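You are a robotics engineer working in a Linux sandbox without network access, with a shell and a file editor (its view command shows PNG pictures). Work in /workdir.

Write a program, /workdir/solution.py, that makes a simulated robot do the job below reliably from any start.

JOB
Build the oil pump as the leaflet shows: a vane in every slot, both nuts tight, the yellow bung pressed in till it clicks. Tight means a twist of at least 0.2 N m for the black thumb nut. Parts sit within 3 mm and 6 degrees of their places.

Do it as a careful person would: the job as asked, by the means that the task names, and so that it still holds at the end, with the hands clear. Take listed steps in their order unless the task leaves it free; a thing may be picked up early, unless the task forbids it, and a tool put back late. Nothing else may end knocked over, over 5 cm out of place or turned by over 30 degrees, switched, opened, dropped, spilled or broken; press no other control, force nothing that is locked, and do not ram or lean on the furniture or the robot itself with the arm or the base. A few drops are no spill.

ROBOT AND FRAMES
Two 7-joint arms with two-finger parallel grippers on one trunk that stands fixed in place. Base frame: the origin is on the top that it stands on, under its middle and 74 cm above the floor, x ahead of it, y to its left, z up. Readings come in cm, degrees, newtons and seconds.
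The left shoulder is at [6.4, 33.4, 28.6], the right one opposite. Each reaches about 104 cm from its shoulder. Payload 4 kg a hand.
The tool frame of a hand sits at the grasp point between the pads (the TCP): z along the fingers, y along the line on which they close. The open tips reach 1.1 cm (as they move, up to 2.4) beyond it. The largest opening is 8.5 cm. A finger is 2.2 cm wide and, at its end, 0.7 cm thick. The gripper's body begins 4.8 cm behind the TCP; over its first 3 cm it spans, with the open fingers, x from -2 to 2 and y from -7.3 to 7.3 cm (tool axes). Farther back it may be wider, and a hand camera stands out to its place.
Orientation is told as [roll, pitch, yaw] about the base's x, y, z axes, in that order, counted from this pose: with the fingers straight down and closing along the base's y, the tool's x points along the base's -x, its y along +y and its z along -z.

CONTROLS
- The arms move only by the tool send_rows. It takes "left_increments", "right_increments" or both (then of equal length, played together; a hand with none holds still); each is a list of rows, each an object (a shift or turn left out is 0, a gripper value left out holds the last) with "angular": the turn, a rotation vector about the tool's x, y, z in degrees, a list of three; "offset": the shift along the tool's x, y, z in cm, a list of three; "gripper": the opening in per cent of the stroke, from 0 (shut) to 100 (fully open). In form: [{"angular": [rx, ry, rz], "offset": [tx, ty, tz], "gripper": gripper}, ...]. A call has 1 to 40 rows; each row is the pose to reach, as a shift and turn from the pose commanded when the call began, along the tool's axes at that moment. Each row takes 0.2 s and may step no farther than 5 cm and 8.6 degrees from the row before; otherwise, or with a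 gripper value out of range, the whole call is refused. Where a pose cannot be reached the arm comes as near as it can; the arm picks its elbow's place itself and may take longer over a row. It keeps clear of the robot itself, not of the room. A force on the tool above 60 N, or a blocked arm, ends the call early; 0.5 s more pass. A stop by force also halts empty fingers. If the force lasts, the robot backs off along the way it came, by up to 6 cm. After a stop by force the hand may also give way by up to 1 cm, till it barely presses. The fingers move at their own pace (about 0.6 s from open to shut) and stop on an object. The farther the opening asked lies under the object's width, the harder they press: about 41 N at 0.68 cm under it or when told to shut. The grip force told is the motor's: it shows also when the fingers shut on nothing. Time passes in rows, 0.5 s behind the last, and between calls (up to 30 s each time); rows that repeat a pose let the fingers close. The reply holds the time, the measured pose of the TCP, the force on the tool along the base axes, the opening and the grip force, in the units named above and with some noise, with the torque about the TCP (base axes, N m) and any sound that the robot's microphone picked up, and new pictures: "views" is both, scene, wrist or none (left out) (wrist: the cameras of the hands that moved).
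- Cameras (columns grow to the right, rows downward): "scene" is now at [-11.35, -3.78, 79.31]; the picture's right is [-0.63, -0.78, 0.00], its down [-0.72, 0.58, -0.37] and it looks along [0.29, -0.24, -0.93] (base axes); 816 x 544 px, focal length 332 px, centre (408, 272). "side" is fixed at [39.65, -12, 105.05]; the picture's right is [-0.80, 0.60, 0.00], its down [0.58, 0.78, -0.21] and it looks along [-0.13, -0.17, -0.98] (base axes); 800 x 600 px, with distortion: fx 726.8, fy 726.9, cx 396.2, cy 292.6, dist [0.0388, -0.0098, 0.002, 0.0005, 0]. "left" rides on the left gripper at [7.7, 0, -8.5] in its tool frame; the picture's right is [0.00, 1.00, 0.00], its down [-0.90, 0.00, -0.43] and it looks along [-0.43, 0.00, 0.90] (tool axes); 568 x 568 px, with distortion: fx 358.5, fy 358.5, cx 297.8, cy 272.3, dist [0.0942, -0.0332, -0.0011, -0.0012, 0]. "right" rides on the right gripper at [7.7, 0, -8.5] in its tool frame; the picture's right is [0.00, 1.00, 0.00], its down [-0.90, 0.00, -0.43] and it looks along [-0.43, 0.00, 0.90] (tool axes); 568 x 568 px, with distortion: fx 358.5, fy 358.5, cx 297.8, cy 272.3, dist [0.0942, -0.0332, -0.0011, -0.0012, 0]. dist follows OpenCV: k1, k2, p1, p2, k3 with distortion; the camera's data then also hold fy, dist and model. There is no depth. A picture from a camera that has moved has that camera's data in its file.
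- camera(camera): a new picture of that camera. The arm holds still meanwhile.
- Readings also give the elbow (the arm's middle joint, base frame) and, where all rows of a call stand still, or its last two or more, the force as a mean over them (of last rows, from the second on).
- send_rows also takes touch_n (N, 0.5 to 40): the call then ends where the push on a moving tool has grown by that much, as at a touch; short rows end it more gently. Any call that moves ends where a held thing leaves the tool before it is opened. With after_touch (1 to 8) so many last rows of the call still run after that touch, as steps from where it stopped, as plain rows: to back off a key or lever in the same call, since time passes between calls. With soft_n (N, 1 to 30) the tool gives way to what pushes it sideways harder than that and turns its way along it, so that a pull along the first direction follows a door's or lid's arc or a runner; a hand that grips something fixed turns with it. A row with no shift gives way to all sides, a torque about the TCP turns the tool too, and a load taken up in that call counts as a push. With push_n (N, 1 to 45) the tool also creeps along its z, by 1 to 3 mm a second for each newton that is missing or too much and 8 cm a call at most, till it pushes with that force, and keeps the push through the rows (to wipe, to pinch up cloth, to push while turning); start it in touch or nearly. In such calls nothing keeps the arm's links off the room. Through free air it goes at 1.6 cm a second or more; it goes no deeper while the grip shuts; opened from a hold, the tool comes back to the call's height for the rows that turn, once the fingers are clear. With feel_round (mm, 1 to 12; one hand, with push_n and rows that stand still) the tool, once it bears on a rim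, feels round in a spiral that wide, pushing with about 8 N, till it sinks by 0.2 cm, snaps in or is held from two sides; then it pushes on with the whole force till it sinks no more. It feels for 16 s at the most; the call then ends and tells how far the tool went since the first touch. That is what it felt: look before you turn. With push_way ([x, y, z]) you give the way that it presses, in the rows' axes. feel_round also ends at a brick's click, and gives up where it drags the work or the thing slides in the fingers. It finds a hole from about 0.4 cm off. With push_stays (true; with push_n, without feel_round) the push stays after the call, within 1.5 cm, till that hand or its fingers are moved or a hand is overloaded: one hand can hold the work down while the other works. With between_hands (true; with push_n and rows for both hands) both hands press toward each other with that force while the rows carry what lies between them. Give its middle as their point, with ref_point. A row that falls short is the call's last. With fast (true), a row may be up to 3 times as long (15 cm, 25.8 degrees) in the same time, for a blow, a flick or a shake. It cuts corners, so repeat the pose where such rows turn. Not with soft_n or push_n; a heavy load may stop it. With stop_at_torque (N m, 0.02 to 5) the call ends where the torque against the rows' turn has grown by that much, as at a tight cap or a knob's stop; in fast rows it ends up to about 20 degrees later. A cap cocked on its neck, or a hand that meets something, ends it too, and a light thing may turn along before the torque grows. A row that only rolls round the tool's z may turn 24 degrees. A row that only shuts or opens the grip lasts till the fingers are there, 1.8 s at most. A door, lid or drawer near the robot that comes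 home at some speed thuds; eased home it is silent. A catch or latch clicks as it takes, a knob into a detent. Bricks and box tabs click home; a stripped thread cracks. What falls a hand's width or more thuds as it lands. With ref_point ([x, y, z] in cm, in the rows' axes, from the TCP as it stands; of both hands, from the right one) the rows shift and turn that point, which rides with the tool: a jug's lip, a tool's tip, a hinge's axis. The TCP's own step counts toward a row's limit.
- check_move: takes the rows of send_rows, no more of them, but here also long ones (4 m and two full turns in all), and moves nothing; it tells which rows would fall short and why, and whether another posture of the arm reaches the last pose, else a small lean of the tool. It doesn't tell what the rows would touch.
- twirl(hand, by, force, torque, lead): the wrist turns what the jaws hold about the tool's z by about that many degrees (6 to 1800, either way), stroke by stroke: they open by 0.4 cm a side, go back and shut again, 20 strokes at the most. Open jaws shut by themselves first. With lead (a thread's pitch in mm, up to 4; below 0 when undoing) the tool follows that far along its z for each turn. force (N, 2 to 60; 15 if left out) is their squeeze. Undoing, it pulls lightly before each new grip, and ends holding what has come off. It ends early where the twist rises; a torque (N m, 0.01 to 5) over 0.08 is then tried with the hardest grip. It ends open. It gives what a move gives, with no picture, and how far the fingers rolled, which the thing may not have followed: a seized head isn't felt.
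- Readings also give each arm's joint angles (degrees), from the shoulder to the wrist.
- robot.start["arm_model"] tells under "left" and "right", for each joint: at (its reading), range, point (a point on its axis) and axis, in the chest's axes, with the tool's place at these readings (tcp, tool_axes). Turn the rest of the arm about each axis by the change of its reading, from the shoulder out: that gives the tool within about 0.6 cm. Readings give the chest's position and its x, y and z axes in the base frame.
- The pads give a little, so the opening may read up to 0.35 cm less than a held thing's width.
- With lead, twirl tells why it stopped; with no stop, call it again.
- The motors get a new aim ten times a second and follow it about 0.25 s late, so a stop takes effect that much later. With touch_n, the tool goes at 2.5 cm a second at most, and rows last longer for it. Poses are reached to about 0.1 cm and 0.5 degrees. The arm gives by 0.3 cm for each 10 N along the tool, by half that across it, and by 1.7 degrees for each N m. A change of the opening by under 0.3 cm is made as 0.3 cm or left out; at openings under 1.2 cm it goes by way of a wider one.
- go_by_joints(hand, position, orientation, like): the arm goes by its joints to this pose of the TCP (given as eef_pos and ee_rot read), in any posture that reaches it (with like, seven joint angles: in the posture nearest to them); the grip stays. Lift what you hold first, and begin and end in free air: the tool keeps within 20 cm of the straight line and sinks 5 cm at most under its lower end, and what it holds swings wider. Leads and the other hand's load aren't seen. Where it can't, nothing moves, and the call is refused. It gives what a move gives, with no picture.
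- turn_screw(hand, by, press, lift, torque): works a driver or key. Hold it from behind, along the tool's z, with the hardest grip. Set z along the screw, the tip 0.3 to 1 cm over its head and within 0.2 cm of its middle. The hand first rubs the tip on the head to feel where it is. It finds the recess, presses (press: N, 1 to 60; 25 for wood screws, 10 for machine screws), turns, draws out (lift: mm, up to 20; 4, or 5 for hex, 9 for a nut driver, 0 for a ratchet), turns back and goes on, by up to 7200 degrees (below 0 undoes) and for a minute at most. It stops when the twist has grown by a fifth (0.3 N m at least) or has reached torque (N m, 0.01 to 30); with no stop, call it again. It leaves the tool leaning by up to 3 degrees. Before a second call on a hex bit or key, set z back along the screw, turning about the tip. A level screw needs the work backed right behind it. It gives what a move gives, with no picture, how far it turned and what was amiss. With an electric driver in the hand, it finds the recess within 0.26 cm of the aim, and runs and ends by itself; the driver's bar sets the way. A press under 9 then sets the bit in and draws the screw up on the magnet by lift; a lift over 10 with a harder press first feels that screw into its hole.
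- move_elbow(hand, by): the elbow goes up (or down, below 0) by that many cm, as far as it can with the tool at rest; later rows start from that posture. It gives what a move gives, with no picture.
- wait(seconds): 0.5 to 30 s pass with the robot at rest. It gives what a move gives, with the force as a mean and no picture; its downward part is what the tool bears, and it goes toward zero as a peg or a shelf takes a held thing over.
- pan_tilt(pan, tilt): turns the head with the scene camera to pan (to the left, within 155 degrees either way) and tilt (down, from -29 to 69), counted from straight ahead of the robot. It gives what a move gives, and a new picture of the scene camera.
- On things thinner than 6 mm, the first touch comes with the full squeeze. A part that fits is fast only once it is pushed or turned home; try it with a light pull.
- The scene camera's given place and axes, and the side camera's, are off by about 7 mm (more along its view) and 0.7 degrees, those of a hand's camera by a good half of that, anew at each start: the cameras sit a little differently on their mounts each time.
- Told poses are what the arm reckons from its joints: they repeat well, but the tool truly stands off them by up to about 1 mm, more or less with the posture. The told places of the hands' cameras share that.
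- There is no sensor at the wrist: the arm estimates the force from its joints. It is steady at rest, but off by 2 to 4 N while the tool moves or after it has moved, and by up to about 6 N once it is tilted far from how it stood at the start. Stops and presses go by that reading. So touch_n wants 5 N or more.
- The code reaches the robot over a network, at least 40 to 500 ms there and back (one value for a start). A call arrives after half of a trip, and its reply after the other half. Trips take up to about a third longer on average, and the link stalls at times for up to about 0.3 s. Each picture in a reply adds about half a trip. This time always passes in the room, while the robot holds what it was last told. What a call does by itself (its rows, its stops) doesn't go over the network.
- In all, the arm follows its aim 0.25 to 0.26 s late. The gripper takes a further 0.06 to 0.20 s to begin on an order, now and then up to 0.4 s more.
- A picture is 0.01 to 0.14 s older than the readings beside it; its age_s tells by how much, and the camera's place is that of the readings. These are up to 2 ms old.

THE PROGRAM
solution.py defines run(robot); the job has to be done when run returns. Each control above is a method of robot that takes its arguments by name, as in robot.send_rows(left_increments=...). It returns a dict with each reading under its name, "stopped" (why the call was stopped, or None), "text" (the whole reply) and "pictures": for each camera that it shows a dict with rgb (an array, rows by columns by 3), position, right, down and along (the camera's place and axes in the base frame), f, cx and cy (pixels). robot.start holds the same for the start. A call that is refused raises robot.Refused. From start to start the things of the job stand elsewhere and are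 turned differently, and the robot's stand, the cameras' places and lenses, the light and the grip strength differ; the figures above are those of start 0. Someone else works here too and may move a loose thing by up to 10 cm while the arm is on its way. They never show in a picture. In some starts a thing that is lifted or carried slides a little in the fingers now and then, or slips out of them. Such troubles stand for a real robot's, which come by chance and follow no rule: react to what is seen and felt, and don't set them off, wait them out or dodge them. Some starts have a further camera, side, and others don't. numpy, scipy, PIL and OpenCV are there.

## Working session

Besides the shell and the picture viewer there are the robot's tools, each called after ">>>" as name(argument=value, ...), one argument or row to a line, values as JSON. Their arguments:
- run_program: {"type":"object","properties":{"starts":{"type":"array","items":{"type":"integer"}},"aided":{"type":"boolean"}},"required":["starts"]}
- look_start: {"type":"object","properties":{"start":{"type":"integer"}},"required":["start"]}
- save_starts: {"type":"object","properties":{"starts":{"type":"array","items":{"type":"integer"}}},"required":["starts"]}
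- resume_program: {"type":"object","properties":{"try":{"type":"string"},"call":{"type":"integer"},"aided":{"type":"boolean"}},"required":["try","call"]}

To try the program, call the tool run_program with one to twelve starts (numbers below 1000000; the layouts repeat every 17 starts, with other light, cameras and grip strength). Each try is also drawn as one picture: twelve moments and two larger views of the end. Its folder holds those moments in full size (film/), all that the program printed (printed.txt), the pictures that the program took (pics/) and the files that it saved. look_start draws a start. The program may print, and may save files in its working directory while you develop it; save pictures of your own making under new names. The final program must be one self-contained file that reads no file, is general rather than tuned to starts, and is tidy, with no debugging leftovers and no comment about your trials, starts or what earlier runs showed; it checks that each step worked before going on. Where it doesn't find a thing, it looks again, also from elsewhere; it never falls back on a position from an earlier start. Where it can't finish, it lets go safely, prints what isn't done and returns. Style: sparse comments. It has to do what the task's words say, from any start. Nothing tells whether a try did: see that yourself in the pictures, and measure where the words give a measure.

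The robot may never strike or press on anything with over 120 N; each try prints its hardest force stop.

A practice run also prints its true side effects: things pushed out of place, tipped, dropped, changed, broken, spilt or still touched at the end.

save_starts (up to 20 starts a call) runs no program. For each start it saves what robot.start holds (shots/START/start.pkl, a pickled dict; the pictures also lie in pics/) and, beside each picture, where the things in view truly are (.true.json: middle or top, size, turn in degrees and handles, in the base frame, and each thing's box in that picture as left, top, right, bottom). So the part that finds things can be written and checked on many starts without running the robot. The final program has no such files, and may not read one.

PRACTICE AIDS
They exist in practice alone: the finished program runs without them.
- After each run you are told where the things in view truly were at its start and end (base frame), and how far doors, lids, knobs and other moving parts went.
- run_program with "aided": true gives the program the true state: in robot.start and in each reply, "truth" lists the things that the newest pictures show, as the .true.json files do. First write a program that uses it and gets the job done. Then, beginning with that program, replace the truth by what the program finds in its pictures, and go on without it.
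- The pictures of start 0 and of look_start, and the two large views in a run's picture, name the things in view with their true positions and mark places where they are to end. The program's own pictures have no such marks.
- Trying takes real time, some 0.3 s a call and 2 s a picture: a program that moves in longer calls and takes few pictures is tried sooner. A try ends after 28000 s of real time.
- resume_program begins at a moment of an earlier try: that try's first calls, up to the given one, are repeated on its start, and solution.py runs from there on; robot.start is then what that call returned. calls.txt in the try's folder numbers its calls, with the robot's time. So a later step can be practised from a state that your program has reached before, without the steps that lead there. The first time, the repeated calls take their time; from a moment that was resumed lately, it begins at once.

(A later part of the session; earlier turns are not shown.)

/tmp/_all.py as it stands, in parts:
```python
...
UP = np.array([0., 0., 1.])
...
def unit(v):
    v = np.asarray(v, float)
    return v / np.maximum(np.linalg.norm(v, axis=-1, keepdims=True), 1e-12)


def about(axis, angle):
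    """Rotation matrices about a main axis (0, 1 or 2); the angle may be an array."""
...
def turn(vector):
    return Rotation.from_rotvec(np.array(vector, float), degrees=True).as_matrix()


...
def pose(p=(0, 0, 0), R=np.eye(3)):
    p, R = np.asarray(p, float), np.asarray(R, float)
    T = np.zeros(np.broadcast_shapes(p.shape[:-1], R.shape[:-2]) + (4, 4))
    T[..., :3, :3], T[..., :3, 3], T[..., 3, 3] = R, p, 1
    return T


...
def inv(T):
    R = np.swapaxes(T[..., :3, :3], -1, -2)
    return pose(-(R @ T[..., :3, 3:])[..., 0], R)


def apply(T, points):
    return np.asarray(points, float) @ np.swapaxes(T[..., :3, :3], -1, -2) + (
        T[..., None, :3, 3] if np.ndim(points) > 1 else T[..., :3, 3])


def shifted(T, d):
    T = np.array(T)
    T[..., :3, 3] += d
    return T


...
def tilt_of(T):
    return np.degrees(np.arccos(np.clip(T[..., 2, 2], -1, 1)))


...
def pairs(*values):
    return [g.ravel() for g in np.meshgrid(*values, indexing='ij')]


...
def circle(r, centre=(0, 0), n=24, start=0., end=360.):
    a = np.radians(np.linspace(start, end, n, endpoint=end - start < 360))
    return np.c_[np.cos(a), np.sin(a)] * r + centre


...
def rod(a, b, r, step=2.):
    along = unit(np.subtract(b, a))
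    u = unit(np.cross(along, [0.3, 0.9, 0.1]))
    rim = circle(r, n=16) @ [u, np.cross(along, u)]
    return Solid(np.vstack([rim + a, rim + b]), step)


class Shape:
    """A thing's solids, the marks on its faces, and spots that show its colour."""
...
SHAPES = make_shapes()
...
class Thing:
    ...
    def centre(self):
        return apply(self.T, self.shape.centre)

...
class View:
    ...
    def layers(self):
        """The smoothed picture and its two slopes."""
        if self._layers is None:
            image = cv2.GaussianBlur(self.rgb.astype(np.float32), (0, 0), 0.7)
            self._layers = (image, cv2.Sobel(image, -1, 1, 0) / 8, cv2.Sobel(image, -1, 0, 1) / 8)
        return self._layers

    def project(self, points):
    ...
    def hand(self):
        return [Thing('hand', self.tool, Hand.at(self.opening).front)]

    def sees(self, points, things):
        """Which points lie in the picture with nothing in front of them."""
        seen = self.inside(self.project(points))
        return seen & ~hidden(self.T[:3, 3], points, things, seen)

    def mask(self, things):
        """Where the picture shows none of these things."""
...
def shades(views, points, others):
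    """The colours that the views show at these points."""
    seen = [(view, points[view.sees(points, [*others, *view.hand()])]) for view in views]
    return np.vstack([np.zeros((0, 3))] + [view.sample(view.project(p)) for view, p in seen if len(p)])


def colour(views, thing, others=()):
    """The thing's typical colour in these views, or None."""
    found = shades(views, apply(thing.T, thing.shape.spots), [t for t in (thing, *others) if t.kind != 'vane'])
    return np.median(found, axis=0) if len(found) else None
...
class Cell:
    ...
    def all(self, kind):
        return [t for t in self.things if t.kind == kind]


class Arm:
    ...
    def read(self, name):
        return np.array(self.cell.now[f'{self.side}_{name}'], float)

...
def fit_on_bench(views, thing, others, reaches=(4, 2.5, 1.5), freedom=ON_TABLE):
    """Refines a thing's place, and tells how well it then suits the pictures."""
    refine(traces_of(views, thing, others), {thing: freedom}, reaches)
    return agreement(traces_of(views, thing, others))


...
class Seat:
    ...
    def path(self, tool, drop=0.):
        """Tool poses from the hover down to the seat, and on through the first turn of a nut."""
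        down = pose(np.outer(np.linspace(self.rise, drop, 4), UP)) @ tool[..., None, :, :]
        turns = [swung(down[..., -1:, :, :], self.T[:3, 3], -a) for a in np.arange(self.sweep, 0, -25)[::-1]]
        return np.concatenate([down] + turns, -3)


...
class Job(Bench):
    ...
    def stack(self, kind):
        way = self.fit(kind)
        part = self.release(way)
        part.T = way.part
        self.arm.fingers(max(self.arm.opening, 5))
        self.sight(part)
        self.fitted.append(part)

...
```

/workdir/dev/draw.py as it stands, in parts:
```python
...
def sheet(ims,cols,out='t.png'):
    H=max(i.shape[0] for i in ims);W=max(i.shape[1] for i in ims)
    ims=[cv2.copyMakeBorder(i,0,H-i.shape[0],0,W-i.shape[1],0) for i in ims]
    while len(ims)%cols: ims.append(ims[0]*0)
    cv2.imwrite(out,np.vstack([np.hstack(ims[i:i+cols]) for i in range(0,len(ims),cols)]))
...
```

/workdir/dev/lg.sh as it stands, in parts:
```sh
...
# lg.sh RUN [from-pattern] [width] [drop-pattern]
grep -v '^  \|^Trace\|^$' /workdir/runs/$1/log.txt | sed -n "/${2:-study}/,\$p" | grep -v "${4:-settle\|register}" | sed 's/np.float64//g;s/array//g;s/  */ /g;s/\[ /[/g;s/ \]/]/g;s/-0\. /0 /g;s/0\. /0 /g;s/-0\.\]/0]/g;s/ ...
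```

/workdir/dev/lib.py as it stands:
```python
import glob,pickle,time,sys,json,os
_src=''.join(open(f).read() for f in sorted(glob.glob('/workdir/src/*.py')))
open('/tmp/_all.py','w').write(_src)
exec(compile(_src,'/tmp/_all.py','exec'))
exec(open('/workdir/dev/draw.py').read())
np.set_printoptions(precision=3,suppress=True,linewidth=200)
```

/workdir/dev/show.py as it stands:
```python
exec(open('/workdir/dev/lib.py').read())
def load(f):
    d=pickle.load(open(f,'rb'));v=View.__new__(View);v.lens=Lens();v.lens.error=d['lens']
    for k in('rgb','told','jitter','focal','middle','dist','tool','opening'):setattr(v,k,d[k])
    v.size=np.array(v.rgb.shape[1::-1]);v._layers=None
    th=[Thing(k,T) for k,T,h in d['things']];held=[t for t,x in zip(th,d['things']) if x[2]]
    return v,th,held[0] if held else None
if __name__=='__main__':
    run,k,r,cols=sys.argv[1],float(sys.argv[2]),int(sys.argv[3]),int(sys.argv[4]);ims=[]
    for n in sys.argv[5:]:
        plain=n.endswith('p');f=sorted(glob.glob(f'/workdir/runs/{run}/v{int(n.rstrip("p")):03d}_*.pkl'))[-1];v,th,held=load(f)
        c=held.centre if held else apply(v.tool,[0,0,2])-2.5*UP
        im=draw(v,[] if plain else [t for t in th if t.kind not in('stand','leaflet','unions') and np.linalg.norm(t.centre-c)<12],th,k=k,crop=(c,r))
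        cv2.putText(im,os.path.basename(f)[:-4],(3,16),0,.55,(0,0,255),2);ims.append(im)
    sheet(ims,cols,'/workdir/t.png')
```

View /workdir/t.png

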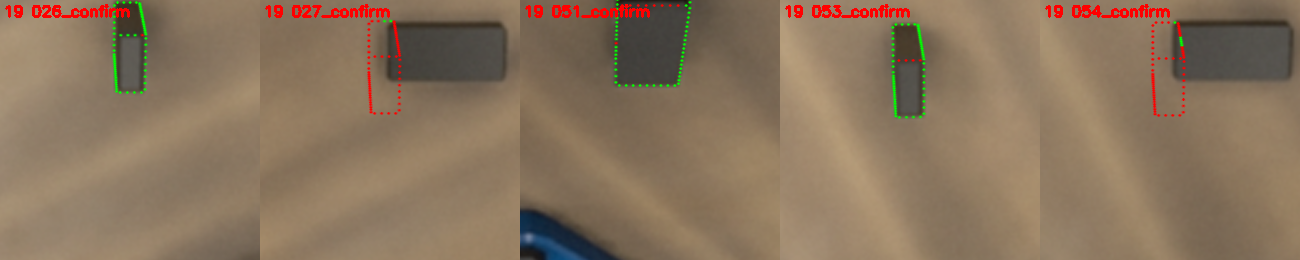

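```bash
cd /workdir && python3 - <<'EOF'
import json,glob
for f in glob.glob('shots/[03]/pics/*side.true.json'):
    print([ (t['name'],t['size']) for t in json.load(open(f))['things'] if t['name'] in('pen pot','pump vane','priming bung')][-3:])
EOF
cat > src/f_spot.py <<'EOF'
SMALL = ('vane', 'nut', 'bung')


def likeness(view, kind, wood):
    """A picture that is 1 where the colour suits a small part and -1 elsewhere, but 0 on the hand."""
    image = view.layers[0]
    r, g, b = np.moveaxis(image, -1, 0)
    if kind == 'bung':
        suits = (g - b > 0.33 * (r + 10)) & (g > 0.74 * r) & (g - b > 2.2 * (r - g))
    else:
        warmth, usual = (r - b) / (r + g + b + 15), (wood[0] - wood[2]) / (wood.sum() + 15)
        bench = abs(warmth - usual) < 0.04
        light = image.sum(2) / (np.median(image.sum(2)[bench]) if bench.any() else wood.sum())
        suits = (warmth > usual - 0.33) & ((light < 0.48) | (warmth < usual - 0.085) & (light < 1.15))
    return (2 * suits.astype(np.float32) - 1) * view.mask(view.hand())


def lookup(picture, uv):
    u, v = np.clip(uv.round().astype(int), 0, np.array(picture.shape[::-1]) - 1).T
    return picture[v, u]


def blobs(views, pictures, points, others, votes=2):
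    """The middles and sizes of those clusters in a grid of points which have the colour wherever they are seen."""
    grid, points = points.shape[:-1], points.reshape(-1, 3)
    index = np.flatnonzero(np.isfinite(points[:, 2]))
    for exact in (False, True):
        tally = np.zeros(len(index))
        for view, picture in zip(views, pictures):
            uv = view.project(points[index])
            seen, suits = view.sees(points[index], others if exact else ()), lookup(picture, uv)
            against = seen & (suits < 0) & (exact or lookup(view.mask(others), uv) > 0)
            index, tally = index[~against], (tally + (seen & (suits > 0)))[~against]
        index = index[tally >= votes]
    found = np.zeros(len(points), bool)
    found[index] = True
    labels, count = ndimage.label(found.reshape(grid), np.ones((3, 3, 3)))
    labels = labels.ravel()[index]
    return [(points[index[labels == n]].mean(0), size) for n, size in enumerate(np.bincount(labels)) if n and size > 5]


def attitudes(kind):
    """Ways in which a small part may be turned; those in which it rests on level ground come first."""
    if kind == 'vane':
        rests = [np.eye(3), about(0, 90), about(1, 90)]
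        leans = [about(axis, a) @ R for axis, R in ((0, rests[0]), (1, rests[0]), (1, rests[1] @ rests[2]))
                 for a in (-68, -45, -22, 22, 45, 68)]
        return [about(2, yaw) @ R for R in rests + leans for yaw in range(0, 180, 15)]
    return [np.eye(3), about(0, 180)] + [about(2, yaw) @ about(0, a) for a in (90, 22, 45, 68, 112, 135, 158)
                                         for yaw in range(0, 360, 20)]


def cover_blob(views, pictures, kind, middle, level, others, count=7):
    """The poses near a place in which a small part's silhouette covers most of its colour."""
    cell, half, shape = 0.08, 40, SHAPES[kind]
    j, i = pairs(*[np.arange(-half, half + 1) * cell] * 2)
    offsets = np.column_stack(pairs(*[np.arange(-0.96, 1, 0.12)] * 3))
    patches = []
    for view, picture in zip(views, pictures):
        ray = unit(middle - view.T[:3, 3])
        axes = np.array([unit(np.cross(view.T[:3, 1], ray)), unit(np.cross(ray, np.cross(view.T[:3, 1], ray)))])
        points = middle + np.c_[i, j] @ axes
        patch = lookup(picture, view.project(points)) * view.sees(points - 0.3 * ray, others)
        spots = (offsets @ axes.T / cell + half).round().astype(int)
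        patches.append((patch.reshape(2 * half + 1, -1).astype(np.float32), axes, spots))
    found = []
    for R in attitudes(kind):
        score = np.zeros(len(offsets))
        for patch, axes, spots in patches:
            kernel = np.zeros((41, 41), np.float32)
            for solid in shape.solids:
                outline = (solid.corners - shape.centre) @ R.T @ axes.T / cell + 20
                cv2.fillConvexPoly(kernel, cv2.convexHull((outline * 16).astype(np.int32)), 1, shift=4)
            score += cv2.filter2D(patch, -1, kernel, borderType=cv2.BORDER_CONSTANT)[spots[:, 1], spots[:, 0]]
        above = middle[2] + offsets[:, 2] + ((shape.corners - shape.centre) @ R[2]).min() - level
        score = np.where(above > -0.1, score * (1.1 if abs(R[2]).max() > 0.99 else 1), -np.inf)
        found.append((score.max(), pose(middle + offsets[score.argmax()] - R @ shape.centre, R)))
    return [T for score, T in sorted(found, key=lambda pair: -pair[0])[:count] if score > 0]


def settled(thing, level):
    """The pose without the slight tilt and height that a part on level ground can't have."""
    R, shape = thing.T[:3, :3], thing.shape
    up = R[:, abs(R[2]).argmax()] * np.sign(R[2, abs(R[2]).argmax()])
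    if thing.kind != 'vane' and abs(R[2, 2]) < 0.7:
        up = unit(UP - R[:, 2] * R[2, 2])
    if up[2] < np.cos(np.radians(9)):
        return None
    R = turn(np.degrees(np.cross(up, UP))) @ R
    T = pose(thing.centre - R @ shape.centre, R)
    above = apply(T, shape.corners)[:, 2].min() - level
    return shifted(T, -above * UP) if above < 0.25 else T


def small_part(views, pictures, kind, middle, level, others):
    """The small part that best suits the pictures near a place, or None."""
    found = []
    for T in cover_blob(views, pictures, kind, middle, level, others):
        thing = Thing(kind, T)
        thing.score = fit_on_bench(views, thing, others, freedom=(0.3, 0.3, 0.3, 12, 12, 12))
        calm = Thing(kind, settled(thing, level))
        if calm.T is not None:
            calm.score = fit_on_bench(views, calm, others, (2.5, 1.5), (0.3, 0.3, 0.05, 0.05, 0.05, 8))
            thing = calm if calm.score > thing.score - 0.04 else thing
        inner = apply(thing.T, 0.75 * thing.shape.cloud + 0.25 * thing.shape.centre)
        fill = [lookup(picture, view.project(inner[view.sees(inner, others)])) for view, picture in zip(views, pictures)]
        thing.score *= min(1, 0.15 + np.concatenate(fill).sum() / (abs(np.concatenate(fill)).sum() + 5))
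        found.append(thing)
    return max(found, key=lambda t: t.score, default=None)


def spot(views, kind, centre, reach, body, wood, others, votes=2, count=6):
    """Small parts near a place, however they lie and on whatever, the surest first."""
    pictures = [likeness(view, kind, wood) for view in views]
    alike = [t for t in others if t.kind in (('unions', 'bung') if kind == 'bung' else ('nut', 'vane', 'pot'))]
    pictures = [np.minimum(picture, view.mask(alike)) for view, picture in zip(views, pictures)]
    across, level = np.arange(-reach, reach, 0.3), body.T[2, 3]
    points = np.stack(np.meshgrid(across + centre[0], across + centre[1], np.arange(0.25, 10.5, 0.3)), -1)
    beside = (abs(apply(inv(body.T), points.reshape(-1, 3))[:, :2]) > (7, 4.2)).any(1).reshape(points.shape[:-1])
    points[..., 2] = np.where(beside & (points[..., 2] > 3.7), np.nan, points[..., 2] + level)
    middles = [m for m, size in sorted(blobs(views, pictures, points, others, votes), key=lambda b: -b[1]) if size < 1500]
    found = [small_part(views, pictures, kind, middle, level, others) for middle in middles[:count]]
    return sorted([t for t in found if t], key=lambda t: -t.score)
EOF
cat > dev/t12.py <<'EOF'
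exec(open('/workdir/dev/show.py').read().split("if __name__")[0])
np.set_printoptions(precision=2)
def posts():
    rods=[rod(np.array([6.4,s*33.4,0]),np.array([6.4,s*33.4,32]),4.9) for s in(1,-1)]+[rod((0,0,0),(0,0,10),5.),rod((7,0,9),(-10,0,9),3.),rod((0,0,9),(-13,0,75),2.2)]
    return Thing('posts',np.eye(4),Shape(rods))
def groups(run):
    fs=sorted(glob.glob(run+'/v*_close.pkl'));out=[]
    for f in fs:
        n=int(os.path.basename(f)[1:4])
        if out and n==out[-1][-1][0]+1: out[-1].append((n,f))
        else: out.append([(n,f)])
    return out
if __name__=='__main__':
  ims=[];kind=sys.argv[1]
  for run in [r for a in sys.argv[2:] for r in sorted(glob.glob(f'/workdir/runs/{a}'))]:
    for g in groups(run):
        L=[load(f) for n,f in g];views=[l[0] for l in L];th=L[-1][1];others=th+[posts()];body=[t for t in th if t.kind=='body'][0]
        A=sum(np.eye(3)-np.outer(v.T[:3,2],v.T[:3,2]) for v in views)
        c=np.mean([v.T[:3,3]-v.T[:3,2]*v.T[2,3]/v.T[2,2] for v in views],0)
        wood=np.median(shades(views,c+np.c_[circle(9),np.zeros(24)],others),0)
        t0=time.time();r=spot(views,kind,c,15,body,wood,others)
        tr=pickle.load(open(g[-1][1],'rb')).get('truth');tr=[x for x in (tr['things'] if isinstance(tr,dict) else tr) if kind in x['name'] and all(np.linalg.norm(x['centre']-t.centre)>.7 for t in th if t.kind==kind)] if tr else []
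        print(run[-11:],[n for n,f in g],f'{time.time()-t0:.0f}s',[(t.centre.round(1).tolist(),round(tilt_of(t.T)),round(float(t.score),2)) for t in r[:3]],'TRUE',[(x['centre'],x.get('tilt')) for x in tr])
        for v in views[:2]:
            p=likeness(v,kind,wood);ims.append(cv2.resize(np.where((p>0)[...,None],v.rgb[...,::-1]//2+np.array([0,0,127],np.uint8),v.rgb[...,::-1]),(300,300),interpolation=cv2.INTER_AREA))
  sheet(ims[:20],5,'/workdir/t.png')
EOF
python3 dev/t12.py vane '021_*' 020_start19 020_start31 2>&1 | sed 's/np.float64//g'
```

```text
[('pump vane', [1.1, 0.5, 2.3]), ('priming bung', [2.0, 2.0, 2.0]), ('pen pot', [8.0, 8.0, 9.8])]
[('pump vane', [1.1, 0.5, 2.3]), ('pump vane', [1.1, 0.5, 2.3]), ('priming bung', [2.0, 2.0, 2.0])]
021_start19 [28, 29] 4s [([28.1, 62.9, 0.4], 90, 0.62), ([21.4, 57.1, 0.7], 63, 0.35), ([36.5, 64.3, 3.4], 90, 0.27)] TRUE [([28.3, 63.1, 0.3], 90)]
021_start19 [37, 38] 1s [([23.9, 21.9, 1.9], 2, 0.48), ([19.4, 31.4, 2.3], 24, 0.08)] TRUE [([24.0, 21.8, 1.8], 0)]
021_start19 [46, 47] 4s [([24.7, 39.8, 1.2], 0, 0.34), ([15.0, 44.8, 1.3], 22, 0.19), ([22.0, 57.3, 1.1], 23, 0.19)] TRUE [([24.8, 39.8, 1.2], 0), ([24.0, 21.8, 1.8], 0)]
021_start19 [55, 56] 4s [([28.3, 61.3, 0.3], 90, 0.64), ([39.3, 49.4, 1.7], 71, 0.43), ([36.4, 65.0, 3.6], 90, 0.28)] TRUE [([28.4, 61.5, 0.3], 90), ([24.0, 21.8, 1.8], 0)]
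021_start21 [31, 32] 3s [([11.4, -28.7, 0.6], 90, 0.69), ([19.0, -41.0, 8.3], 0, 0.24), ([19.5, -41.3, 7.2], 48, 0.24)] TRUE [([11.5, -28.8, 0.6], 90)]
021_start29 [27, 28] 1s [([10.0, -31.4, 2.2], 22, 0.02)] TRUE [([18.5, -16.8, 1.8], 0)]
021_start29 [39, 40] 1s [] TRUE [([18.5, -16.8, 1.8], 0), ([11.0, -20.9, 1.8], 9)]
020_start19 [24, 25] 4s [([19.3, 29.6, 1.3], 1, 0.29), ([20.1, 44.7, 7.9], 44, 0.15), ([15.4, 44.2, 1.7], 138, 0.14)] TRUE []
020_start19 [37, 38] 4s [([11.9, 51.9, 0.3], 90, 0.58), ([21.9, 57.1, 1.2], 3, 0.28), ([15.0, 57.2, 1.1], 154, 0.12)] TRUE []
020_start19 [40, 41] 4s [([11.9, 51.9, 0.3], 90, 0.78), ([18.5, 54.7, 6.7], 19, 0.3), ([19.3, 46.9, 3.8], 90, 0.29)] TRUE []
020_start19 [49, 50] 4s [([20.2, 53.7, 4.2], 90, 0.51), ([19.0, 30.6, 1.6], 112, 0.38), ([20.6, 48.0, 4.0], 72, 0.18)] TRUE []
020_start31 [15, 16] 3s [([20.0, -62.6, 1.3], 24, 0.36), ([28.5, -55.6, 2.1], 67, 0.31), ([28.5, -55.6, 2.1], 67, 0.31)] TRUE []
020_start31 [30, 31] 3s [([14.8, 2.9, 0.9], 90, 0.32), ([16.2, 3.7, 4.0], 42, 0.1), ([22.5, 4.3, 1.5], 25, 0.07)] TRUE []
020_start31 [36, 37] 4s [([20.3, -19.3, 1.3], 1, 0.43), ([15.2, -32.8, 6.8], 139, 0.31), ([13.0, -29.5, 1.2], 41, 0.1)] TRUE []
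020_start31 [39, 40] 4s [([21.7, -27.6, 1.2], 0, 0.51), ([20.6, -30.3, 9.3], 85, 0.22), ([14.1, -30.5, 4.7], 91, 0.14)] TRUE []
020_start31 [48, 49] 4s [([21.7, -27.7, 1.1], 0, 0.69), ([22.0, -13.4, 0.2], 90, 0.62), ([17.9, -30.9, 7.6], 44, 0.29)] TRUE []
```

View /workdir/t.png

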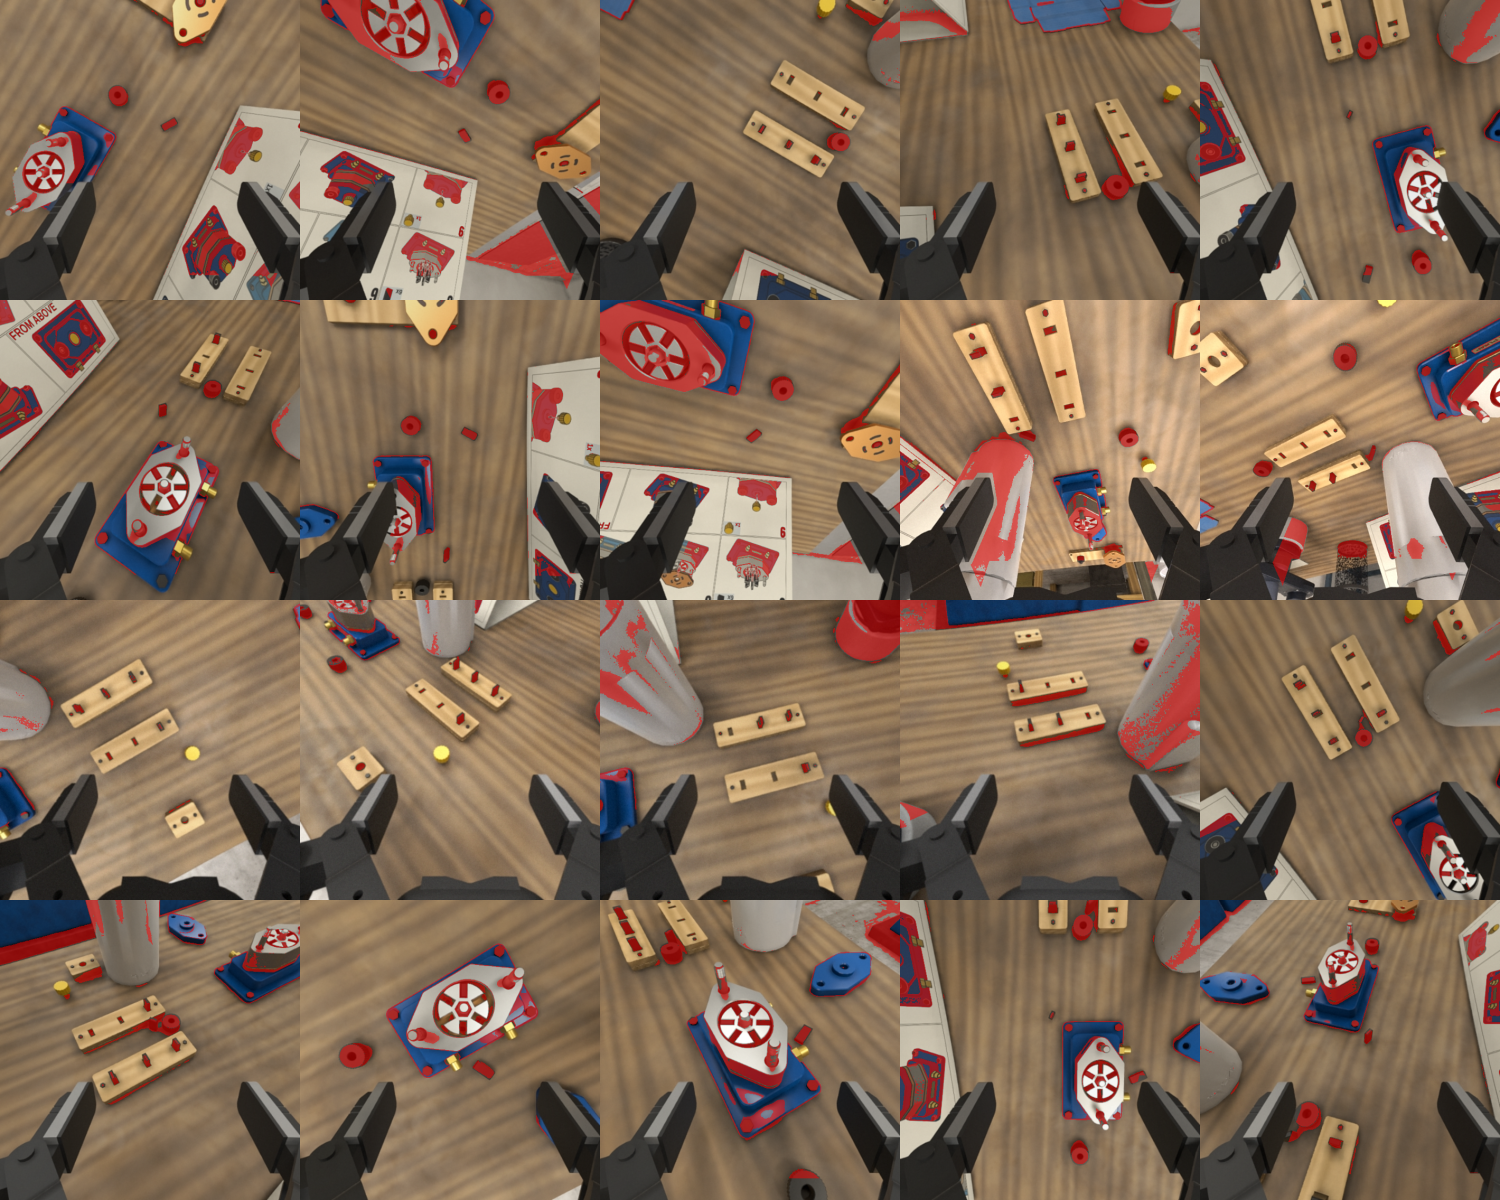

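```bash
cd /workdir; ls; wc -l src/*.py; ls dev; ls -d runs/* tries/* 2>/dev/null | tail -30
```

```text
dev
pics
runs
shots
solution.py
src
start0
summ.py
t.png
t1.png
t2.png
t3.png
   124 src/a_geom.py
    70 src/b_kin.py
   271 src/c_shapes.py
   253 src/d_vision.py
   282 src/e_arm.py
   158 src/f_find.py
   123 src/f_spot.py
   296 src/g_plan.py
   181 src/h_bench.py
   362 src/i_job.py
  2120 total
ba0.py
base0.py
draw.py
fake.py
fit3.pkl
fit5.pkl
fit6.pkl
k0.py
lg.sh
lib.py
mk.sh
mont.py
ortho0.py
rs.sh
show.py
show2.py
survey0.py
t10.py
t11.py
t12.py
t4.py
t5.py
t6.py
t7.py
t8.py
t9.py
tail.py
x.py
x1.py
x2.py
x3.py
x4.py
xb.py
runs/006_start16
runs/006_start3
runs/006_start5
runs/006_start6
runs/007_start14
runs/007_start3
runs/008_start14
runs/008_start3
runs/009_start3
runs/010_start14
runs/010_start3
runs/011_start3
runs/012_start3
runs/013_start3
runs/014_start3
runs/015_start3
runs/016_start3
runs/017_start3
runs/018_start3
runs/019_start3
runs/020_start19
runs/020_start21
runs/020_start25
runs/020_start26
runs/020_start29
runs/020_start31
runs/021_start19
runs/021_start21
runs/021_start29
runs/021_start31
```

```bash
cd /workdir; cat src/h_bench.py src/f_spot.py
```

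```text
TALLEST = 27.
STOCK = {'ring': 1, 'cover': 1, 'rotor': 1, 'plate': 2, 'rack': 2, 'nut': 2, 'bung': 1}
ON_END = about(1, 90)
ON_SIDE = about(0, 90)
FALLEN = {
    'plate': [np.eye(3)],
    'ring': [ON_SIDE],
    'cover': [about(0, 180), ON_SIDE],
    'rotor': [ON_END, ON_END @ about(2, 30)],
    'vane': [ON_END @ about(2, 90), ON_END],
    'nut': [ON_END],
    'bung': [ON_END, about(0, 180)],
}


def resting(kind, R, level):
    """The pose of a part that lies on the bench with its middle over the origin."""
    shape = SHAPES[kind]
    x, y, _ = R @ shape.centre
    return pose([-x, -y, level - (shape.corners @ R.T)[:, 2].min()], R)


class Bench:
    """Finds the things on the bench and keeps track of them."""

    def __init__(self, robot):
        self.cell = cell = Cell(robot)
        rods = [rod(a.foot, a.foot + 32 * UP, 4.9) for a in cell.arms]
        rods += [rod((0, 0, 0), (0, 0, 10), 5.), rod((7, 0, 9), (-10, 0, 9), 3.), rod((0, 0, 9), (-13, 0, 75), 2.2)]
        self.posts = Thing('posts', np.eye(4), Shape(rods))
        self.arm = self.planner = self.body = self.wood = None
        self.overview, self.fitted = [], []

    def others(self, *but):
        return [self.posts] + [t for t in self.cell.things if t not in but]

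    def loose(self, kind):
        return [t for t in self.cell.all(kind) if t not in self.fitted]

    def sweep(self):
        """Pictures from high above, all round the arm's foot."""
        arm, views = self.arm, []
        arm.fingers(STROKE)
        for bearing in sorted(range(-110, 111, 44), reverse=bool(heading(arm.T[:3, 3] - arm.foot) > 0)):
            for reach, back in ((29, 0), (26, 0), (29, 8), (26, 15), (26, 25)):
                toward = bearing - back * np.sign(bearing)
                T = pose(arm.foot + about(2, toward) @ (reach, 0, TALLEST + 5), leaning(toward + 180, 17))
                found = arm.posture([T], arm.q)
                if found and arm.hand_room(T, STROKE) > 2:
                    arm.travel(found[0][0])
                    views.append(arm.look())
                    break
        self.overview = views
        return views

    def park(self, arm):
        arm.travel(arm.posture([pose(arm.foot + (32, 0, TALLEST + 13), leaning(180, 0))], arm.q)[0][0])

    def find_pump(self):
        """Looks round with the arm on whose side the hands stand, then with the other."""
        cell = self.cell
        arms = cell.arms if sum(a.T[1, 3] for a in cell.arms) > 0 else cell.arms[::-1]
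        for arm in arms:
            if arm.T[2, 3] < TALLEST + 7:
                arm.move(shifted(arm.T, (TALLEST + 7 - arm.T[2, 3]) * UP), 3)
        for arm, other in (arms, arms[::-1], arms):
            cell.level = TALLEST
            self.arm, self.planner = arm, Planner(arm)
            self.park(other)
            views = self.sweep()
            body = find_body(views, [self.posts])
            if body and calibrate(views, body, [self.posts], 1.6, 0.05) > 0.45:
                self.body, cell.level = body, 0.
                cell.things = [body] + find_leaflets(views, arm.foot, [self.posts, body])
                return
        raise Trouble("the pump's body is nowhere to be seen")

    def study_pump(self):
        """Close views of the body give its place, the bench's height and how the camera sits."""
        body, views = self.body, []
        for _ in range(7):
            self.arm.travel(self.planner.vantage(body.centre, 19, views))
            views.append(self.arm.look())
            if len(views) >= 4 and calibrate(views, body, self.others(), 0.8, 0.3) > 0.55:
                break
        else:
            raise Trouble("the pump's body can't be measured")
        self.cell.level = body.T[2, 3]
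        for thing in self.cell.things[1:]:
            thing.T = shifted(thing.T, self.cell.level * UP)
        sides = [Thing('unions', body.T @ flat(0, 0, 0, turned)) for turned in (0, 180)]
        self.cell.things.append(max(sides, key=lambda t: brassiness(shades(views, apply(t.T, t.shape.spots), self.others()))))
        self.wood = np.median(shades(self.overview, apply(body.T, np.c_[circle(11), np.zeros(24)]), self.others()), axis=0)

    def rests(self, kind):
        upright = pose([0, 0, self.cell.level + PIN_TOP * (kind == 'plate')])
        return [upright] + [resting(kind, R, self.cell.level) for R in FALLEN.get(kind, ())]

    def seek(self, views, kind, count, centre, reach, least=0.42):
        """Adds the best things of a kind that the views show; they are sought upright first."""
        found = []
        for rest in self.rests(kind):
            if sum(t.score > 0.6 for t in found) < count:
                found += sightings(views, kind, rest, centre, reach, self.others())
        added = []
        for thing in sorted(found, key=lambda t: -t.score):
            if len(added) < count and thing.score > least and all(thing.clearance(t) > -0.3 for t in self.cell.things):
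                self.cell.things.append(thing)
                added.append(thing)
        return added

    def take_stock(self):
        cell, views = self.cell, self.overview
        for kind, count in STOCK.items():
            self.seek(views, kind, count, self.body.centre, 46)
        self.seek(views, 'block', 1, self.body.centre, 46, 0.6)
        for plate in cell.all('plate'):
            if plate.T[2, 3] > 1:
                cell.things.append(Thing('stand', shifted(plate.T, -PIN_TOP * UP)))
        for rack in cell.all('rack'):
            cell.things += [Thing('vane', rack.T @ flat(k * RACK_PITCH, 0, RACK_FLOOR, 90)) for k in (-1, 0, 1)]

    def close_views(self, target, distance, count):
        views = []
        self.arm.fingers(STROKE)
        for _ in range(count):
            self.arm.travel(self.planner.vantage(target, distance, views))
            views.append(self.arm.look())
        return views

    def search(self, kind, near=None):
        """Looks for a part that isn't where it was: round its last place, then over the whole bench."""
        if near is not None:
            place = np.array([*near[:2], self.cell.level])
            found = self.seek(self.close_views(place, 28, 2), kind, 1, place, 17, 0.5)
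            if found:
                return found[0]
        found = self.seek(self.sweep(), kind, 1, self.body.centre, 50)
        if not found:
            raise Trouble(f'no {kind} is to be seen')
        return found[0]

    def confirm(self, part, view):
        """Measures a loose part from close by; false if it isn't there."""
        before, others = part.T, self.others()
        spin = 0.01 if PERIOD.get(part.kind) == 0 and tilt_of(before) < 30 else 10
        holders = [t for t in self.cell.all('rack') if part.kind == 'vane' and t.clearance(part) < 0]
        for rack in holders:
            was = rack.T
            lock_on([Trace(view, rack, others)], rack, slides(rack.centre, 0.5, 0.07, (-1, 0, 1)))
            fit_on_bench([view], rack, others, freedom=(1, 1, 0.1, 0.05, 0.05, 3))
            for vane in self.loose('vane'):
                if np.linalg.norm(vane.centre - rack.centre) < RACK_PITCH + 1:
                    vane.T = rack.T @ inv(was) @ vane.T
        if holders:
            score = fit_on_bench([view], part, others, (2.5, 1.5), (0.08, 0.08, 0.02, 0.3, 0.3, 2))
        else:
            lock_on([Trace(view, part, others)], part, slides(part.centre, 0.6, 0.07, (-3, 0, 3) if spin > 1 else (0,)))
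            score = fit_on_bench([view], part, others, freedom=(1, 1, 0.08, 0.2, 0.2, spin))
        part.score = score
        if score > 0.38 and tinted(part.kind, colour([view], part, others)):
            return True
        part.T = before
        return False

    def free_spots(self, part):
        """Bare places on the bench where the arm moves freely, those near the part first."""
        bearing, reach = pairs(np.arange(-120, 121, 6), np.arange(21, 42, 3))
        places = self.arm.foot + reach[:, None] * (about(2, bearing) @ (1, 0, 0)) + self.cell.level * UP
        radius, spots = part.shape.radius + 2, []
        disc = np.vstack([circle(r, n=14) for r in np.linspace(0.8, radius, 5)])
        for place in sorted(places, key=lambda p: np.linalg.norm(p - part.centre) + abs(np.linalg.norm(p - self.arm.foot) - 31)):
            points = place + np.c_[disc, np.full(len(disc), 0.05)]
            if any(np.linalg.norm(place - s) < 7 for s in spots) or min(t.distance(points) for t in self.others(part)) < 1.5:
                continue
            ratio = shades(self.overview, points, self.others()) / self.wood
            if len(ratio) >= len(disc) and np.mean((np.ptp(ratio, axis=1) < 0.16 * ratio.mean(1)) & (ratio.min(1) > 0.6)) > 0.97:
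                spots.append(place)
                if len(spots) == 4:
                    break
        return spots
SMALL = ('vane', 'nut', 'bung')


def likeness(view, kind, wood):
    """A picture that is 1 where the colour suits a small part and -1 elsewhere, but 0 on the hand."""
    image = view.layers[0]
    r, g, b = np.moveaxis(image, -1, 0)
    if kind == 'bung':
        suits = (g - b > 0.33 * (r + 10)) & (g > 0.74 * r) & (g - b > 2.2 * (r - g))
    else:
        warmth, usual = (r - b) / (r + g + b + 15), (wood[0] - wood[2]) / (wood.sum() + 15)
        bench = abs(warmth - usual) < 0.04
        light = image.sum(2) / (np.median(image.sum(2)[bench]) if bench.any() else wood.sum())
        suits = (warmth > usual - 0.33) & ((light < 0.48) | (warmth < usual - 0.085) & (light < 1.15))
    return (2 * suits.astype(np.float32) - 1) * view.mask(view.hand())


def lookup(picture, uv):
    u, v = np.clip(uv.round().astype(int), 0, np.array(picture.shape[::-1]) - 1).T
    return picture[v, u]


def blobs(views, pictures, points, others, votes=2):
    """The middles and sizes of those clusters in a grid of points which have the colour wherever they are seen."""
    grid, points = points.shape[:-1], points.reshape(-1, 3)
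    index = np.flatnonzero(np.isfinite(points[:, 2]))
    for exact in (False, True):
        tally = np.zeros(len(index))
        for view, picture in zip(views, pictures):
            uv = view.project(points[index])
            seen, suits = view.sees(points[index], others if exact else ()), lookup(picture, uv)
            against = seen & (suits < 0) & (exact or lookup(view.mask(others), uv) > 0)
            index, tally = index[~against], (tally + (seen & (suits > 0)))[~against]
        index = index[tally >= votes]
    found = np.zeros(len(points), bool)
    found[index] = True
    labels, count = ndimage.label(found.reshape(grid), np.ones((3, 3, 3)))
    labels = labels.ravel()[index]
    return [(points[index[labels == n]].mean(0), size) for n, size in enumerate(np.bincount(labels)) if n and size > 5]


def attitudes(kind):
    """Ways in which a small part may be turned; those in which it rests on level ground come first."""
    if kind == 'vane':
        rests = [np.eye(3), about(0, 90), about(1, 90)]
        leans = [about(axis, a) @ R for axis, R in ((0, rests[0]), (1, rests[0]), (1, rests[1] @ rests[2]))
                 for a in (-68, -45, -22, 22, 45, 68)]
        return [about(2, yaw) @ R for R in rests + leans for yaw in range(0, 180, 15)]
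    return [np.eye(3), about(0, 180)] + [about(2, yaw) @ about(0, a) for a in (90, 22, 45, 68, 112, 135, 158)
                                         for yaw in range(0, 360, 20)]


def cover_blob(views, pictures, kind, middle, level, others, count=7):
    """The poses near a place in which a small part's silhouette covers most of its colour."""
    cell, half, shape = 0.08, 40, SHAPES[kind]
    j, i = pairs(*[np.arange(-half, half + 1) * cell] * 2)
    offsets = np.column_stack(pairs(*[np.arange(-0.96, 1, 0.12)] * 3))
    patches = []
    for view, picture in zip(views, pictures):
        ray = unit(middle - view.T[:3, 3])
        axes = np.array([unit(np.cross(view.T[:3, 1], ray)), unit(np.cross(ray, np.cross(view.T[:3, 1], ray)))])
        points = middle + np.c_[i, j] @ axes
        patch = lookup(picture, view.project(points)) * view.sees(points - 0.3 * ray, others)
        spots = (offsets @ axes.T / cell + half).round().astype(int)
        patches.append((patch.reshape(2 * half + 1, -1).astype(np.float32), axes, spots))
    found = []
    for R in attitudes(kind):
        score = np.zeros(len(offsets))
        for patch, axes, spots in patches:
            kernel = np.zeros((41, 41), np.float32)
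            for solid in shape.solids:
                outline = (solid.corners - shape.centre) @ R.T @ axes.T / cell + 20
                cv2.fillConvexPoly(kernel, cv2.convexHull((outline * 16).astype(np.int32)), 1, shift=4)
            score += cv2.filter2D(patch, -1, kernel, borderType=cv2.BORDER_CONSTANT)[spots[:, 1], spots[:, 0]]
        above = middle[2] + offsets[:, 2] + ((shape.corners - shape.centre) @ R[2]).min() - level
        score = np.where(above > -0.1, score * (1.1 if abs(R[2]).max() > 0.99 else 1), -np.inf)
        found.append((score.max(), pose(middle + offsets[score.argmax()] - R @ shape.centre, R)))
    return [T for score, T in sorted(found, key=lambda pair: -pair[0])[:count] if score > 0]


def settled(thing, level):
    """The pose without the slight tilt and height that a part on level ground can't have."""
    R, shape = thing.T[:3, :3], thing.shape
    up = R[:, abs(R[2]).argmax()] * np.sign(R[2, abs(R[2]).argmax()])
    if thing.kind != 'vane' and abs(R[2, 2]) < 0.7:
        up = unit(UP - R[:, 2] * R[2, 2])
    if up[2] < np.cos(np.radians(9)):
        return None
    R = turn(np.degrees(np.cross(up, UP))) @ R
    T = pose(thing.centre - R @ shape.centre, R)
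    above = apply(T, shape.corners)[:, 2].min() - level
    return shifted(T, -above * UP) if above < 0.25 else T


def small_part(views, pictures, kind, middle, level, others):
    """The small part that best suits the pictures near a place, or None."""
    found = []
    for T in cover_blob(views, pictures, kind, middle, level, others):
        thing = Thing(kind, T)
        thing.score = fit_on_bench(views, thing, others, freedom=(0.3, 0.3, 0.3, 12, 12, 12))
        calm = Thing(kind, settled(thing, level))
        if calm.T is not None:
            calm.score = fit_on_bench(views, calm, others, (2.5, 1.5), (0.3, 0.3, 0.05, 0.05, 0.05, 8))
            thing = calm if calm.score > thing.score - 0.04 else thing
        inner = apply(thing.T, 0.75 * thing.shape.cloud + 0.25 * thing.shape.centre)
        fill = [lookup(picture, view.project(inner[view.sees(inner, others)])) for view, picture in zip(views, pictures)]
        thing.score *= min(1, 0.15 + np.concatenate(fill).sum() / (abs(np.concatenate(fill)).sum() + 5))
        found.append(thing)
    return max(found, key=lambda t: t.score, default=None)


def spot(views, kind, centre, reach, body, wood, others, votes=2, count=6):
    """Small parts near a place, however they lie and on whatever, the surest first."""
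    pictures = [likeness(view, kind, wood) for view in views]
    alike = [t for t in others if t.kind in (('unions', 'bung') if kind == 'bung' else ('nut', 'vane', 'pot'))]
    pictures = [np.minimum(picture, view.mask(alike)) for view, picture in zip(views, pictures)]
    across, level = np.arange(-reach, reach, 0.3), body.T[2, 3]
    points = np.stack(np.meshgrid(across + centre[0], across + centre[1], np.arange(0.25, 10.5, 0.3)), -1)
    beside = (abs(apply(inv(body.T), points.reshape(-1, 3))[:, :2]) > (7, 4.2)).any(1).reshape(points.shape[:-1])
    points[..., 2] = np.where(beside & (points[..., 2] > 3.7), np.nan, points[..., 2] + level)
    middles = [m for m, size in sorted(blobs(views, pictures, points, others, votes), key=lambda b: -b[1]) if size < 1500]
    found = [small_part(views, pictures, kind, middle, level, others) for middle in middles[:count]]
    return sorted([t for t in found if t], key=lambda t: -t.score)
```

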